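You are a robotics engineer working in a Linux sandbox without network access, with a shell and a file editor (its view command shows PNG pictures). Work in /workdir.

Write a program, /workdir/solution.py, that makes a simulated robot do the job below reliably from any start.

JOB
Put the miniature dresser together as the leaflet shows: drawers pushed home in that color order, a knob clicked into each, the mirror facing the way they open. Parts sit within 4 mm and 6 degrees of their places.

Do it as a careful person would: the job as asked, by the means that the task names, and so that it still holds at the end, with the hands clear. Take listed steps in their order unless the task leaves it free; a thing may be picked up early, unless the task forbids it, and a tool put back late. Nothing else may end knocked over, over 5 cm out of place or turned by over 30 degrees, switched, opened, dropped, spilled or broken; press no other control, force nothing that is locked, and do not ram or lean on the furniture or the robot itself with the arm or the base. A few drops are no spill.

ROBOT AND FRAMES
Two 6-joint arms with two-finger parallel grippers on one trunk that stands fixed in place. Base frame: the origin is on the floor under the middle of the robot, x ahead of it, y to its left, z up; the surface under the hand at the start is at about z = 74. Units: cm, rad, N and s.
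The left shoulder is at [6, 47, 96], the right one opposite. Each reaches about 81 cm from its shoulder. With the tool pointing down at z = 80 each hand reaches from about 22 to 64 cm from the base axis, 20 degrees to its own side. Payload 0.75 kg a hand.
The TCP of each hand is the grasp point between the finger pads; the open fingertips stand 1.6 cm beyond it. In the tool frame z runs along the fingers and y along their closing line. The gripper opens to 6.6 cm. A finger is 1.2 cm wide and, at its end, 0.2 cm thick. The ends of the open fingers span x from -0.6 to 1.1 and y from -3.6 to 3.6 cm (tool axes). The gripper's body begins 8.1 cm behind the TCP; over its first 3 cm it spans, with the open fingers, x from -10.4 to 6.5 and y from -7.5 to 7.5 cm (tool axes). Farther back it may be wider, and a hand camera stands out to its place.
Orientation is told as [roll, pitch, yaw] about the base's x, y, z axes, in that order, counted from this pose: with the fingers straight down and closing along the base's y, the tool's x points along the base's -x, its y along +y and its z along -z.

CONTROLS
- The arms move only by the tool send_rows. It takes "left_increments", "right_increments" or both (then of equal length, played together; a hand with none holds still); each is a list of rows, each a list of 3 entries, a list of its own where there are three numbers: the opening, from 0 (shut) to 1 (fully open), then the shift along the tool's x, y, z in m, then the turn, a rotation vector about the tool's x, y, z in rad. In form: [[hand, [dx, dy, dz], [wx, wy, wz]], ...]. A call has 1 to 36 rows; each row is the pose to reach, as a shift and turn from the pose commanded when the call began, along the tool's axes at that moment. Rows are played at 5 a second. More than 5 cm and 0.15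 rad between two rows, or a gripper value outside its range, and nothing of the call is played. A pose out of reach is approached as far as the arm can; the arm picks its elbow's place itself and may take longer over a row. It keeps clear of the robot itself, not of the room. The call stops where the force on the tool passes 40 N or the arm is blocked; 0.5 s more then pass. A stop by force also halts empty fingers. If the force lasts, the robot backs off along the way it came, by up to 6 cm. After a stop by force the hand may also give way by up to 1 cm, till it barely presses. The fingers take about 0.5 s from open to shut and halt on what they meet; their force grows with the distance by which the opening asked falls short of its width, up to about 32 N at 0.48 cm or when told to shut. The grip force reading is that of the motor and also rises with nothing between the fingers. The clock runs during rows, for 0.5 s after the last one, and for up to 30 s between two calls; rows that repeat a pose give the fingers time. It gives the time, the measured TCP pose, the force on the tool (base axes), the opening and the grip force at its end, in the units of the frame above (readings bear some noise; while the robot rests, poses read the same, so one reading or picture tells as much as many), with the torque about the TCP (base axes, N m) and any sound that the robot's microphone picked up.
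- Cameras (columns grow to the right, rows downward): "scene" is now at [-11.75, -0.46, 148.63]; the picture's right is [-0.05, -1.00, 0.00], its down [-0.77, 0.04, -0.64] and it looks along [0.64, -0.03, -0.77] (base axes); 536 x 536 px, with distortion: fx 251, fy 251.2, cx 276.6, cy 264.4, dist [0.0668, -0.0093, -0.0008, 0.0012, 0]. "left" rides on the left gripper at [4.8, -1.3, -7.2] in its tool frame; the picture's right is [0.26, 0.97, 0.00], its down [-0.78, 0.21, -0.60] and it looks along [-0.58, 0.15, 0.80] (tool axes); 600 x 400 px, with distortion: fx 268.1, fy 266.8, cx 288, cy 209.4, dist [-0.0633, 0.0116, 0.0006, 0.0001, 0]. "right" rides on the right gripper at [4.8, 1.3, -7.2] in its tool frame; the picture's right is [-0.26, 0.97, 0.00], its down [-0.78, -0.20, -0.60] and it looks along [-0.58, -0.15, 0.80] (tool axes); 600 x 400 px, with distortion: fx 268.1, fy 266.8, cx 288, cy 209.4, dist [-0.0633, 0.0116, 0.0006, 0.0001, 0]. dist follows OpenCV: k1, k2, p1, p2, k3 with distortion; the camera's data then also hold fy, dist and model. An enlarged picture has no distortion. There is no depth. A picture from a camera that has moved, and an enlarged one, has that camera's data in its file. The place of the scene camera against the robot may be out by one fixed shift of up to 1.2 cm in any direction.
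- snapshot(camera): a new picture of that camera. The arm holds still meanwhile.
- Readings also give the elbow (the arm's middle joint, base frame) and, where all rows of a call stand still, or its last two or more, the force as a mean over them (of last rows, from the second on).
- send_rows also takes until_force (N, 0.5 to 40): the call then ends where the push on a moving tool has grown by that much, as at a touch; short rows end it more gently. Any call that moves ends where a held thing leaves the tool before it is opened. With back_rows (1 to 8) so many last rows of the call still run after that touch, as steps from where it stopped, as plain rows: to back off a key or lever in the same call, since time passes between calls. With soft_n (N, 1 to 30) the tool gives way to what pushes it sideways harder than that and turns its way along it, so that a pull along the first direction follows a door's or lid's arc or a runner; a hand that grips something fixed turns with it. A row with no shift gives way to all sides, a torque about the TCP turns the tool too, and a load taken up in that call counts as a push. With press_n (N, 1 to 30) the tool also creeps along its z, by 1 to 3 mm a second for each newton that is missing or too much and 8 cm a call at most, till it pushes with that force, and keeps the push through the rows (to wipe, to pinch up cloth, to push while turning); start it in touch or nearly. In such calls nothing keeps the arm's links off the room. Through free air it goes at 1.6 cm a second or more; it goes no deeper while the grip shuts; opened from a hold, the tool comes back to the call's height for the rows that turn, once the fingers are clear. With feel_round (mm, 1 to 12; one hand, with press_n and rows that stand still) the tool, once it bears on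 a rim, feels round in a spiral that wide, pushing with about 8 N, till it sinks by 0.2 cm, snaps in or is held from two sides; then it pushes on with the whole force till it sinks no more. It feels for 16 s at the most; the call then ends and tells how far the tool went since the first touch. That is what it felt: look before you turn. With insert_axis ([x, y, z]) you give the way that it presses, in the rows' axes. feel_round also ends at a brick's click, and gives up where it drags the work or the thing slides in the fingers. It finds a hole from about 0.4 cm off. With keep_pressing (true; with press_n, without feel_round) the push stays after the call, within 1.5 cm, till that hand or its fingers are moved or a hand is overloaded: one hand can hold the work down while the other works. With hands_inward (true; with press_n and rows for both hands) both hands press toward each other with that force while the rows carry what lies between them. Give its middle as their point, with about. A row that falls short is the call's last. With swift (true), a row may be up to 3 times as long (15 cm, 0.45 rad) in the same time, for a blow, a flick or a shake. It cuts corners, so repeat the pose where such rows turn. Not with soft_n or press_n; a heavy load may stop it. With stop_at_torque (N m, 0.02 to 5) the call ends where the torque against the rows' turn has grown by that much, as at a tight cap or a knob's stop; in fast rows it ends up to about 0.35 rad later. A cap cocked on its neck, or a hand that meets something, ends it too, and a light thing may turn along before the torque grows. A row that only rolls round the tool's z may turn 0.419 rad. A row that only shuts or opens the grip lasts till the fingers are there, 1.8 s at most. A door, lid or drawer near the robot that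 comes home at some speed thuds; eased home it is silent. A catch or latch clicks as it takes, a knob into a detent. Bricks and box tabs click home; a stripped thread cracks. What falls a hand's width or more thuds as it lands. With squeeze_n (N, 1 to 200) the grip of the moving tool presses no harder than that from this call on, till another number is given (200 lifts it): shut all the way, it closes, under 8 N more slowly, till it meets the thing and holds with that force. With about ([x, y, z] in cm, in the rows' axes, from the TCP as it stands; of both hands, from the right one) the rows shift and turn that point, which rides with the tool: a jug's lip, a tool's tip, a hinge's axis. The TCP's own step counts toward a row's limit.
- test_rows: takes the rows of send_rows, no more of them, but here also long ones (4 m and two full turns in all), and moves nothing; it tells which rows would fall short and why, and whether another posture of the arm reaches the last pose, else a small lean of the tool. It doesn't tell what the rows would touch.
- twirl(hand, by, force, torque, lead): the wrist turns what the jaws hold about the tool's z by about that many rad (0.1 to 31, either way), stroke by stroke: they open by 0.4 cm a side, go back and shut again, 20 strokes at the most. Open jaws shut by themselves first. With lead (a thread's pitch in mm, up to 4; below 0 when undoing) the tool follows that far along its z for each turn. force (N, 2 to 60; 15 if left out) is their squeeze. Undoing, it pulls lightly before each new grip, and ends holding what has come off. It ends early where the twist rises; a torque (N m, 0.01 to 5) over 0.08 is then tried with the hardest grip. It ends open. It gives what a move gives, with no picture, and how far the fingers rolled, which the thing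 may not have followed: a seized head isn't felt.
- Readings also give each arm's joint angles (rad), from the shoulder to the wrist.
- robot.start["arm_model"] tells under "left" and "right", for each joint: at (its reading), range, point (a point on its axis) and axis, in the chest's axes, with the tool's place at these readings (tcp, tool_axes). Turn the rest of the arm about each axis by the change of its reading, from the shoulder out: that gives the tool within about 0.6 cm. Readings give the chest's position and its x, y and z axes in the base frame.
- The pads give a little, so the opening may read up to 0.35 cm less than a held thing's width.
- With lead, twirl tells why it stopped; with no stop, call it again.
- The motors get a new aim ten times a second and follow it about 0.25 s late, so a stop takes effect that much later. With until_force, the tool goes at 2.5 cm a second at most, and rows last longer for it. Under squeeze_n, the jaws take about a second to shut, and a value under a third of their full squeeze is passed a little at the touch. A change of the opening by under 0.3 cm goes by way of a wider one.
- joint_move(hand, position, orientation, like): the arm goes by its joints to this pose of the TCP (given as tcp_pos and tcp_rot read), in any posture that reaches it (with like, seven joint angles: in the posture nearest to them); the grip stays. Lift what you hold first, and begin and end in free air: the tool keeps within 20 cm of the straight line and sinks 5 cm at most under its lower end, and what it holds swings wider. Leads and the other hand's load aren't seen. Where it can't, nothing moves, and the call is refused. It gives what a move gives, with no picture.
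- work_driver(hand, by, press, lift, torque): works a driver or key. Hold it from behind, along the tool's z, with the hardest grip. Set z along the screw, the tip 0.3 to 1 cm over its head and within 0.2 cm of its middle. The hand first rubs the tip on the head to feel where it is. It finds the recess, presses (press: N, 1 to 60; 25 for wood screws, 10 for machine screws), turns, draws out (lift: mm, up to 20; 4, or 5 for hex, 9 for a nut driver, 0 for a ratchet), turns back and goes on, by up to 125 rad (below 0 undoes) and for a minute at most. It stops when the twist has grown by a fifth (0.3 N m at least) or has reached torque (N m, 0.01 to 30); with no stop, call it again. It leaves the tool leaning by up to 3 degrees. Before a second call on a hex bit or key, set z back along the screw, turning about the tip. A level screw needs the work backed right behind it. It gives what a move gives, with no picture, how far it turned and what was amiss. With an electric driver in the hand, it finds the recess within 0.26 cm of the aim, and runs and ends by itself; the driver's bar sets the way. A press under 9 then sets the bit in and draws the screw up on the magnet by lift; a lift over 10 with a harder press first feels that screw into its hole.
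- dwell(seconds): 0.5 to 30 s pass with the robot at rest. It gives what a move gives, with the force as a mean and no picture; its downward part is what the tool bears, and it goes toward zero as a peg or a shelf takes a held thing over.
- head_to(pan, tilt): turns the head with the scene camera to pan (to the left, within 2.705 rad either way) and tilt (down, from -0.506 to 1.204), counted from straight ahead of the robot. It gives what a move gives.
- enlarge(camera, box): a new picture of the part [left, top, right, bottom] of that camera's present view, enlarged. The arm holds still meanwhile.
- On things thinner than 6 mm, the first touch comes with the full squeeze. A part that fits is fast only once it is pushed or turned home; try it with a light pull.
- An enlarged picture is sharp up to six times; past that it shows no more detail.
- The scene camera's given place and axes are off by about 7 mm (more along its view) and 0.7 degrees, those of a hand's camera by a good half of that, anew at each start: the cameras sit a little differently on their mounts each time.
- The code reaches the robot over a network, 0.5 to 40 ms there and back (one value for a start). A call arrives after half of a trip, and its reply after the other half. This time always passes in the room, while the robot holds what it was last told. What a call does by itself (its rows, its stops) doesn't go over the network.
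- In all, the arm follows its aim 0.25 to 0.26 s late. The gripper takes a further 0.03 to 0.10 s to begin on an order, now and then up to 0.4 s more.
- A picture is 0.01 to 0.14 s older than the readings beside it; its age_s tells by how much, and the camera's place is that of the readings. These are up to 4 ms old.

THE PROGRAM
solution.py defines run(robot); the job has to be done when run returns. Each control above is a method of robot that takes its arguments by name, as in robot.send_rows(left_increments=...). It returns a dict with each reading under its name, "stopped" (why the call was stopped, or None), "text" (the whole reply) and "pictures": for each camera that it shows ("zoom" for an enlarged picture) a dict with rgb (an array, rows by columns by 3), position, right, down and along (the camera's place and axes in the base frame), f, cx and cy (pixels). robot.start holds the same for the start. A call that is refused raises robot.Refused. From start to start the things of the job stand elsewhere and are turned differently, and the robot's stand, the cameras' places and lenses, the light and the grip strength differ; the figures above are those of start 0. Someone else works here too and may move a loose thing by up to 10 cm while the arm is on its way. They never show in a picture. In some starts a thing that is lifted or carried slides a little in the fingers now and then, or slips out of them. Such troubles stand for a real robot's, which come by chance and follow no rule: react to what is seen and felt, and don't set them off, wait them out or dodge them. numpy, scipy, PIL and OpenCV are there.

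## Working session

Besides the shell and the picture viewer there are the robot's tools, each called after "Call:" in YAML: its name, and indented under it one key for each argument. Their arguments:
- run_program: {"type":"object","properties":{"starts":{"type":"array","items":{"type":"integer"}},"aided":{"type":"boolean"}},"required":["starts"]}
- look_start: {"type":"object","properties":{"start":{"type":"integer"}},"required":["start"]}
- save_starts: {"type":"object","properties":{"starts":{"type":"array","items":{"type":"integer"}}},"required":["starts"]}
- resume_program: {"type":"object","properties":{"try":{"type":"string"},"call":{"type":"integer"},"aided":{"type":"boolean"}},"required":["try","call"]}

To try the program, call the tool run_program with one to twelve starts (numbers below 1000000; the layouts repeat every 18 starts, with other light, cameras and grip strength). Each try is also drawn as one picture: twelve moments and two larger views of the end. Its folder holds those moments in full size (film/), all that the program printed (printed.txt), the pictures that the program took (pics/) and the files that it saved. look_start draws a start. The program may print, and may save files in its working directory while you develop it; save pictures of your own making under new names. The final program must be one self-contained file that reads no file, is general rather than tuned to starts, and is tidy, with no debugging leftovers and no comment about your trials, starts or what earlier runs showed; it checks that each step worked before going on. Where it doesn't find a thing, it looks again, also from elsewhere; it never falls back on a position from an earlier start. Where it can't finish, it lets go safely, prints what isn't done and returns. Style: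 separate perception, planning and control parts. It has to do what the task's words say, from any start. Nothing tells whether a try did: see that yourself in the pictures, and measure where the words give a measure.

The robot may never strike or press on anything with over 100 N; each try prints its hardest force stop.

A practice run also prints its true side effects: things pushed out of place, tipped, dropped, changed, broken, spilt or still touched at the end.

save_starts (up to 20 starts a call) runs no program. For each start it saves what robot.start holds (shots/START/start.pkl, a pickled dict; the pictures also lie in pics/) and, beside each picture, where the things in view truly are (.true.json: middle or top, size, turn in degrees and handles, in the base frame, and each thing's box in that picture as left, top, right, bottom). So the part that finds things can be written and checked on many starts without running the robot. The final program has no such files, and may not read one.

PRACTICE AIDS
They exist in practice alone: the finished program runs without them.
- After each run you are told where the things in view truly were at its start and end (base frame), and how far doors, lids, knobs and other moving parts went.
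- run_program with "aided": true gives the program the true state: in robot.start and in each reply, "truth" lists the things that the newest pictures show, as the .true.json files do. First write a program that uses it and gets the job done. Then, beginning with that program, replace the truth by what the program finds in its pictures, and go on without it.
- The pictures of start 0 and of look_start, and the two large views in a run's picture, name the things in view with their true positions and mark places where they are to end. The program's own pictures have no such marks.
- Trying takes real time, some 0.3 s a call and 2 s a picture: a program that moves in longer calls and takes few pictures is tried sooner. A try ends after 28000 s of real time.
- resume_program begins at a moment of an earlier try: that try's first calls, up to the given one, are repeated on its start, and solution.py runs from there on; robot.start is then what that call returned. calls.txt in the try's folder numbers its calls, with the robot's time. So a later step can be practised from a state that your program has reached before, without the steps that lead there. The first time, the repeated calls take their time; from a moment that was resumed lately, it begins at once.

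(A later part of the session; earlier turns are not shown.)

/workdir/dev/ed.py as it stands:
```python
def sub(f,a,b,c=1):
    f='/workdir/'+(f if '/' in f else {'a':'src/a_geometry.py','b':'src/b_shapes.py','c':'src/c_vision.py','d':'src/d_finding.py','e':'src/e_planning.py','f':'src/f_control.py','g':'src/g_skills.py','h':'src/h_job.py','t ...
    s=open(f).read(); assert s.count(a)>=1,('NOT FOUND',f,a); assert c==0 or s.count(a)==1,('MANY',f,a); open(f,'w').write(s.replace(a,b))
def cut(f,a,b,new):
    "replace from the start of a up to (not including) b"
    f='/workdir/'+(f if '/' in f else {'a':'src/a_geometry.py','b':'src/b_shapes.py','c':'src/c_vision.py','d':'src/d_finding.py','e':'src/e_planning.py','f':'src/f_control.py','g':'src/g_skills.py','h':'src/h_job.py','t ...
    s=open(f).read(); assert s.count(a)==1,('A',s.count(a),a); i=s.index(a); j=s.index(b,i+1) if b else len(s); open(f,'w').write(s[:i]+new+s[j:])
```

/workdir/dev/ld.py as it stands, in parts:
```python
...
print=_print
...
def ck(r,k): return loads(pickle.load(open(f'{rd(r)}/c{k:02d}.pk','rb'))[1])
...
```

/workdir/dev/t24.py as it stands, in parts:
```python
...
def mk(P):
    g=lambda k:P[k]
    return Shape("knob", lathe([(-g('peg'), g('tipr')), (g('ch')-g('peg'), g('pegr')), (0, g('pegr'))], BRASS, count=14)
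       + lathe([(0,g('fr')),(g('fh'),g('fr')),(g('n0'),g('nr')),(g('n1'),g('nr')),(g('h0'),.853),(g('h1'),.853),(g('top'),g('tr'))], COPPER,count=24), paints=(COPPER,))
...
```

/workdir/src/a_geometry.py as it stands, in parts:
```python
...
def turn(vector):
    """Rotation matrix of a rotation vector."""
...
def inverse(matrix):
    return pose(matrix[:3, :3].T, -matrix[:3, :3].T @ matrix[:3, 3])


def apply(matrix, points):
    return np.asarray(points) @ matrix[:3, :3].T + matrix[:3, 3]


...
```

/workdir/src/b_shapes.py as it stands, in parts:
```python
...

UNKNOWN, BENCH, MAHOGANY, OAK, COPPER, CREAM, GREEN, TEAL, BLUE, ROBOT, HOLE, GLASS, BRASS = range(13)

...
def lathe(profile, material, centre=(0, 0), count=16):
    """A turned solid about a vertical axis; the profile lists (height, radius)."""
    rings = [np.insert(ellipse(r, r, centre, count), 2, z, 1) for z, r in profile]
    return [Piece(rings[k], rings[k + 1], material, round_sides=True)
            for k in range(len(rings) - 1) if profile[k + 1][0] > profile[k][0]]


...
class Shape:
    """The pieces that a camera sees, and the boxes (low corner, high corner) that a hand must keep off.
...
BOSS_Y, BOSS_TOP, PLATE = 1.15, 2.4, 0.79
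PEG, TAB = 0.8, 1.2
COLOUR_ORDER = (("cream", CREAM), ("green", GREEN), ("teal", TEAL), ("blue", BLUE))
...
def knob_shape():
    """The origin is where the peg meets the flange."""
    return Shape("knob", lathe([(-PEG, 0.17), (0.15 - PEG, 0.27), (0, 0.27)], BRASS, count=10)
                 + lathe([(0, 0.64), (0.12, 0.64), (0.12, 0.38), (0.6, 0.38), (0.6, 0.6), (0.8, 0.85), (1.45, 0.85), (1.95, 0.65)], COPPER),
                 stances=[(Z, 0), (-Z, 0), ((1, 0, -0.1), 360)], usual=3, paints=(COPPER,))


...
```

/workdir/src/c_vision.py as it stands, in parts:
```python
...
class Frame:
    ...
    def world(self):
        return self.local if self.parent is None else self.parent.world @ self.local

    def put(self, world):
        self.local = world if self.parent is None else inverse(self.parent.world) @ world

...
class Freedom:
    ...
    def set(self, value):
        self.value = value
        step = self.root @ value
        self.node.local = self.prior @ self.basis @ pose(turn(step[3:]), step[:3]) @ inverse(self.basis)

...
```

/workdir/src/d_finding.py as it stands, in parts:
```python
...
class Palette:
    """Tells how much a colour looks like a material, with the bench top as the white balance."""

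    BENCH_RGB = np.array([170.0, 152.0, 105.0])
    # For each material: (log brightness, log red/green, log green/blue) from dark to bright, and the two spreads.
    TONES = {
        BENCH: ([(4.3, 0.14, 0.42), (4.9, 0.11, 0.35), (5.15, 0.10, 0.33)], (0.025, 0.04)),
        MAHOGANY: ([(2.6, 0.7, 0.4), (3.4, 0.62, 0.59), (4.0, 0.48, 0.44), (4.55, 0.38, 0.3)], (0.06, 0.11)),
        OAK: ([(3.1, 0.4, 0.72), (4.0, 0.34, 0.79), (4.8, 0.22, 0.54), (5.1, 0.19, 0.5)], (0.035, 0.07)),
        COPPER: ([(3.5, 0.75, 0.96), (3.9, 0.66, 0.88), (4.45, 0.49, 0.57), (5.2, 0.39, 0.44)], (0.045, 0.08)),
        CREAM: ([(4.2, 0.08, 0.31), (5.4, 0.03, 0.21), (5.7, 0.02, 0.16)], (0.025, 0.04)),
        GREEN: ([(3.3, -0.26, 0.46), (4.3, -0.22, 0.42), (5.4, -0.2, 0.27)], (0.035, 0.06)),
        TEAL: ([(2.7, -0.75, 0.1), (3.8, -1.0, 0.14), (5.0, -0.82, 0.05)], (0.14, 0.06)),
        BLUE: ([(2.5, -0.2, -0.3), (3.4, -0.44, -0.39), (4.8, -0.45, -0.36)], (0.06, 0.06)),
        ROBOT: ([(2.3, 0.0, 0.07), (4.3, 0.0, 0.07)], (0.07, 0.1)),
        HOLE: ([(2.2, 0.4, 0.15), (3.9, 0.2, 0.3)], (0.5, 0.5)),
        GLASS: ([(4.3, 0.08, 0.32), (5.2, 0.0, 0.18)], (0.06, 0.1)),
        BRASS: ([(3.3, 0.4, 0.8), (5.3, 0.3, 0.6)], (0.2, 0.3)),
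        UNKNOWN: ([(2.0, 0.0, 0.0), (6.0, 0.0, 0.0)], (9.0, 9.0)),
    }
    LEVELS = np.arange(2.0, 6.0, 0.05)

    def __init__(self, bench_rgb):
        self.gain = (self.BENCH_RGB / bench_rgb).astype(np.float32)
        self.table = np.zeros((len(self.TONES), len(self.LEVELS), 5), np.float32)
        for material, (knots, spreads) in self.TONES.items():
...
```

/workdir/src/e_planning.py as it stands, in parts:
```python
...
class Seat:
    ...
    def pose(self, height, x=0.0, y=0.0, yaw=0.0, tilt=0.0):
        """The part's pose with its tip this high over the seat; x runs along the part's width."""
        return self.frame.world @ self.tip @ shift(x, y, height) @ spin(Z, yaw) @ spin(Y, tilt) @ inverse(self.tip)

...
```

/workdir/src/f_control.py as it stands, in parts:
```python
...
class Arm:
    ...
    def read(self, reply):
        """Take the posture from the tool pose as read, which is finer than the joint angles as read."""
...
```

View /workdir/v/a.png

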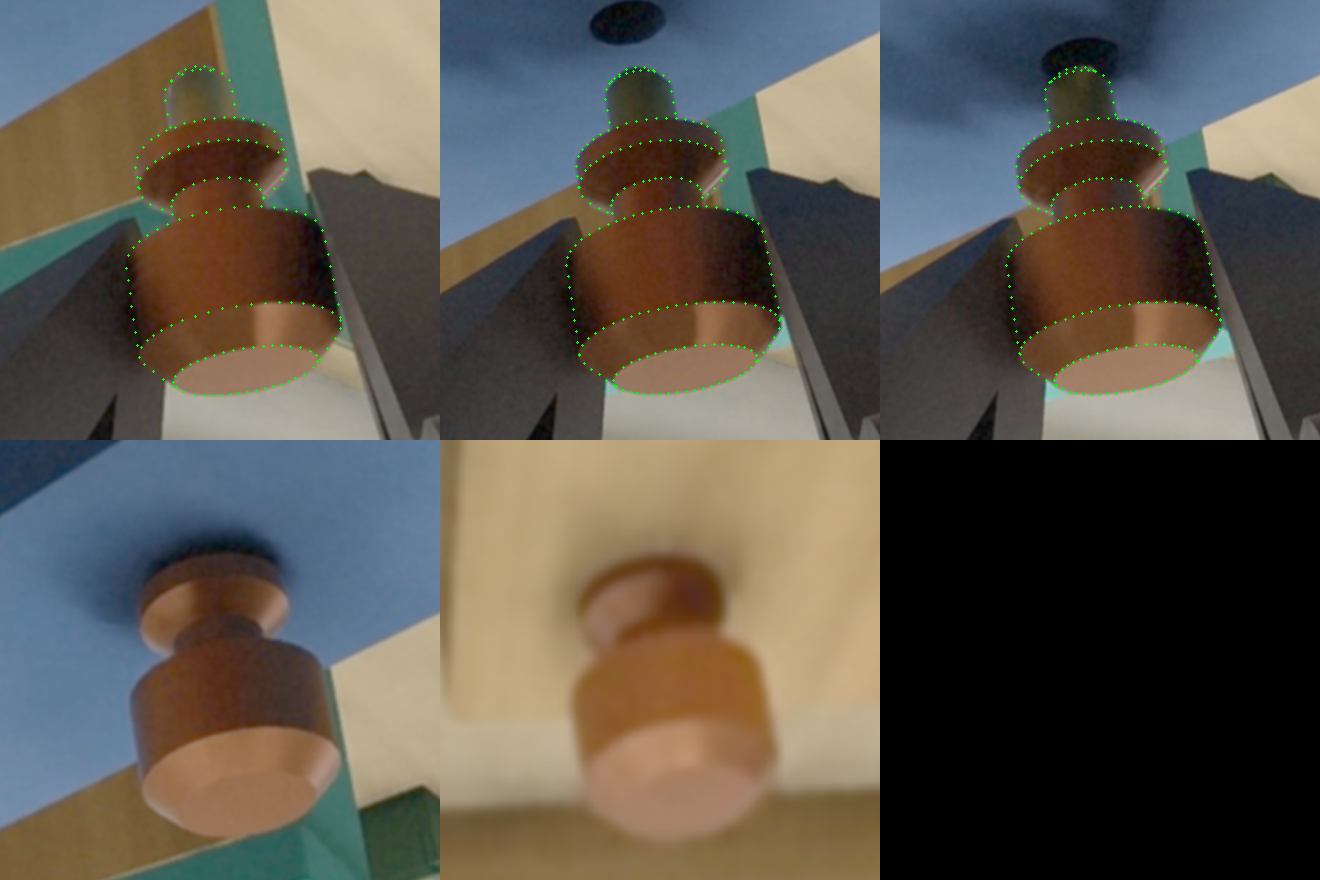

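```bash
cd /workdir && cat > /tmp/o.py <<'E'
exec(open('/workdir/dev/ld.py').read())
for r,k in (('011_start1',3),('013',6),('014',8),('015',99)):
    S=ck(r,k).scene; print(r,k,['%s %.0e'%(b.name,np.abs(b.world[:3,:3].T@b.world[:3,:3]-np.eye(3)).max()) for b in S.parts])
E
python /tmp/o.py
python - <<'E'
exec(open('/workdir/dev/ed.py').read())
sub('a','''def apply(matrix''','''def trued(matrix):
    """The pose with the rounding errors of its rotation taken out."""
    u, _, v = np.linalg.svd(matrix[:3, :3])
    return pose(u @ v, matrix[:3, 3])


def apply(matrix''')
sub('c','''        self.local = world if self.parent is None else inverse(self.parent.world) @ world''','''        self.local = trued(world if self.parent is None else inverse(self.parent.world) @ world)''')
sub('c','''        self.node.local = self.prior @ self.basis @ pose(turn(step[3:]), step[:3]) @ inverse(self.basis)''','''        self.node.local = trued(self.prior @ self.basis @ pose(turn(step[3:]), step[:3]) @ inverse(self.basis))''')
cut('b','''    return Shape("knob", lathe''','''                 stances=[(Z, 0)''','''    return Shape("knob", lathe([(-PEG, 0.195), (0.1 - PEG, 0.297), (0, 0.297)], STEEL, count=12)
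                 + lathe([(0, 0.65), (0.2, 0.65), (0.41, 0.4), (0.71, 0.4), (0.91, 0.856), (1.72, 0.856), (1.97, 0.61)], COPPER, count=20),
''')
sub('b','GLASS, BRASS =','GLASS, STEEL =')
sub('b','PEG, TAB = 0.8, 1.2','PEG, TAB = 0.79, 1.2')
sub('d','''BRASS: ([(3.3, 0.4, 0.8), (5.3, 0.3, 0.6)], (0.2, 0.3)),''','''STEEL: ([(2.7, 0.05, 0.4), (5.3, 0.15, 0.4)], (0.2, 0.3)),''')
sub('d','''COPPER: ([(3.5, 0.75, 0.96), (3.9, 0.66, 0.88), (4.45, 0.49, 0.57), (5.2, 0.39, 0.44)], (0.045, 0.08)),''','''COPPER: ([(2.4, 0.36, 0.1), (2.8, 0.72, 0.32), (3.2, 0.82, 0.64), (3.5, 0.71, 0.84), (3.9, 0.62, 0.77), (4.45, 0.47, 0.53),
                  (5.2, 0.39, 0.44)], (0.05, 0.11)),''')
E
python dev/t24.py | head -12
```

```text
011_start1 3 ['cream 3e-10', 'green 3e-10', 'teal 3e-10', 'blue 3e-10', 'carcass 4e-11', 'top 3e-10', 'holder 8e-08', 'shelf 1e-09', 'shelf 1e-09', 'shelf 1e-09', 'mirror 1e-09', 'knob 3e-10', 'knob 3e-10', 'knob 9e-09', 'knob 4e-11']
013 6 ['cream 9e-09', 'green 9e-09', 'teal 9e-09', 'blue 9e-09', 'carcass 5e-03', 'top 9e-09', 'holder 2e-06', 'shelf 5e-03', 'shelf 5e-03', 'shelf 5e-03', 'mirror 3e-08', 'knob 9e-09', 'knob 9e-09', 'knob 2e-07', 'knob 1e-09']
014 8 ['cream 8e-08', 'green 8e-08', 'teal 8e-08', 'blue 8e-08', 'carcass 8e-08', 'top 8e-08', 'holder 2e-05', 'shelf 8e-08', 'shelf 2e-07', 'shelf 4e-05', 'mirror 2e-07', 'knob 8e-08', 'knob 8e-08', 'knob 2e-06', 'knob 9e-09']
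015 99 ['cream 8e-08', 'green 8e-08', 'teal 8e-08', 'blue 8e-08', 'carcass 1e-11', 'top 8e-11', 'holder 2e-05', 'shelf 8e-11', 'shelf 2e-07', 'shelf 4e-05', 'mirror 2e-07', 'knob 8e-08', 'knob 8e-08', 'knob 2e-06', 'knob 9e-09']Traceback (most recent call last):
  File "/workdir/dev/t24.py", line 12, in <module>
    kn.shape=mk(P); f=Fit([v],[kn],[Freedom(kn,.15,3)],fit.scenery).run((14,8,5)).polish(); print(n,f.match()); D.append((v,kn,fit.scenery))
             ~~^^^
  File "/workdir/dev/t24.py", line 5, in mk
    return Shape("knob", lathe([(-g('peg'), g('tipr')), (g('ch')-g('peg'), g('pegr')), (0, g('pegr'))], BRASS, count=14)
                                                                                                        ^^^^^
NameError: name 'BRASS' is not defined. Did you mean: 'GLASS'?
```

```bash
cd /workdir && cat > dev/t25.py <<'E'
import pickle,glob,numpy as np
np.set_printoptions(precision=1,suppress=True,linewidth=170)
s,l=pickle.load(open(glob.glob('/workdir/runs/017*')[0]+'/log.pkl','rb'))
for n,side,q0,a0,aims,q1,load,r,f in s:
    if 197<=n<=214: print(n,len(aims),'daim',(aims[-1]-a0)*1e3,'dq',(q1-q0)*1e3,'lag',(aims[-1]-q1)*1e3)
s,l=pickle.load(open(glob.glob('/workdir/runs/014*')[0]+'/log.pkl','rb'))
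for n,side,q0,a0,aims,q1,load,r,f in s:
    if 217<=n<=227: print(n,len(aims),'daim',(aims[-1]-a0)*1e3,'dq',(q1-q0)*1e3,'lag',(aims[-1]-q1)*1e3)
E
python dev/t25.py
```

```text
197 4 daim [  2.7 -23.3  78.7   8.5 -96.2 -23.5] dq [   0.4   -0.6   77.9    7.  -102.9  -24.4] lag [  3.9 -41.5  -3.9   0.8  -5.9  -0.5]
198 2 daim [ 0.  -2.9 -0.  -0.  -2.3  0. ] dq [ 0.  -0.7  1.2  0.7  2.8  0.3] lag [  3.9 -43.7  -5.1   0.1 -11.   -0.9]
199 2 daim [ 0.  -2.7 -0.  -0.  -6.4 -1.2] dq [ -0.7  -1.6  -2.    2.2 -10.6  -2.7] lag [  4.6 -44.8  -3.1  -2.1  -6.8   0.7]
200 2 daim [ 0.  -2.5  6.   3.2  0.  -2.6] dq [ 0.6 -5.3  7.7  7.8 -6.2 -6.5] lag [  4.  -42.   -4.8  -6.7  -0.6   4.6]
201 2 daim [0.  0.  4.4 0.5 0.  5.1] dq [ 0.1 -0.3  0.2 -8.4 10.2  4.7] lag [  3.9 -41.6  -0.6   2.2 -10.8   5. ]
204 2 daim [  0.    0.    6.8  -0.  -16.4  12.6] dq [  0.2  -0.9   6.    2.2 -13.6  14.1] lag [  3.7 -40.8   0.2  -0.  -13.5   3.6]
207 2 daim [  0.    0.   13.9   9.  -19.9 -19. ] dq [  0.2  -1.4  21.7  13.9 -31.8 -19.1] lag [  3.4 -39.4  -7.7  -4.9  -1.6   3.6]
208 2 daim [  0.   -2.3   2.6  -0.    0.  -14.4] dq [-0.5 -0.1 -0.6 -5.5  6.7 -4.8] lag [  4.  -41.6  -4.4   0.7  -8.3  -5.9]
209 2 daim [  0.    0.    5.6   7.5 -11.5   0. ] dq [  0.7  -1.2   4.3   3.  -10.6   3.7] lag [  3.2 -40.5  -3.2   5.2  -9.2  -9.6]
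210 2 daim [ 0.   0.   4.1  1.6 -4.5  0. ] dq [-0.2 -0.  -0.3  2.3 -1.4 -0.7] lag [  3.4 -40.4   1.2   4.5 -12.3  -8.9]
211 2 daim [ -8.5  41.2 -53.8 -11.7  47.5  15.9] dq [  0.3  10.2 -29.   -9.9  32.8   7.2] lag [ -5.4  -9.5 -23.5   2.6   2.4  -0.2]
212 2 daim [ 0.   1.6  0.2  2.9 -1.6 -9.4] dq [-1.   0.2  0.1  3.8  2.7 -5.2] lag [ -4.4  -8.1 -23.4   1.7  -1.9  -4.4]
213 2 daim [ 0.   1.4  0.7  0.7 -5.5 -0.9] dq [ -1.1   5.7 -10.1   1.5   5.1  -2.8] lag [ -3.3 -12.4 -12.6   0.9 -12.5  -2.4]
214 2 daim [ 7.9  1.4 18.4 -1.7 -1.9 -0.8] dq [  0.1   0.6   7.7   0.1 -16.   -2.5] lag [  4.5 -11.5  -1.9  -0.8   1.6  -0.7]
218 4 daim [ -0.8 -36.   71.3  -0.1 -60.3   9.7] dq [ -2.6  -6.6  66.5   4.2 -57.1   8.3] lag [ -1.7 -39.3   2.5  -2.   -7.8   9.7]
219 2 daim [ 0.  -3.9 -0.   3.  -1.8  0.8] dq [-0.6 -4.3  3.   3.6 -3.2  1.1] lag [ -1.1 -38.8  -0.4  -2.6  -6.4   9.5]
222 2 daim [ -1.   -1.2  -0.    0.   -4.7 -17.1] dq [ -0.5  -5.9   6.9   1.5 -10.4  -9.5] lag [ -1.6 -34.1  -7.3  -4.1  -0.7   1.8]
223 2 daim [-1.2 -0.   9.5  0.  -9.8 11.6] dq [ 0.3  0.1 -0.3 -1.8 -0.9  2.3] lag [ -3.1 -34.1   2.5  -2.3  -9.6  11.1]
224 2 daim [ 0.  -0.   9.8  0.  -8.7  5.3] dq [ 0.2  0.4  8.7 -0.5 -9.   9.9] lag [ -3.3 -34.6   3.7  -1.9  -9.3   6.5]
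225 2 daim [  0.    0.    8.8   0.   -6.8 -14. ] dq [ -0.4  -6.3  19.    2.7 -16.   -1.4] lag [ -2.9 -28.3  -6.4  -4.5  -0.   -6. ]
226 2 daim [-1.4 -0.  -0.   0.  -1.1 -1.9] dq [-0.4  1.3 -2.4  0.4  3.9 -0.5] lag [ -3.9 -29.6  -4.   -4.9  -5.   -7.5]
227 5 daim [ 10.3   5.8  20.5  -8.2 -16.6  17.8] dq [  5.2   1.9  18.6 -10.9 -18.3   4.9] lag [  1.2 -25.7  -2.2  -2.2  -3.2   5.5]
```

```bash
cd /workdir; ls; wc -l src/*
```

```text
dev
pics
runs
shots
solution.py
src
start0
v
   184 src/a_geometry.py
   199 src/b_shapes.py
   436 src/c_vision.py
   320 src/d_finding.py
   431 src/e_planning.py
   351 src/f_control.py
   273 src/g_skills.py
    98 src/h_job.py
  2292 total
```

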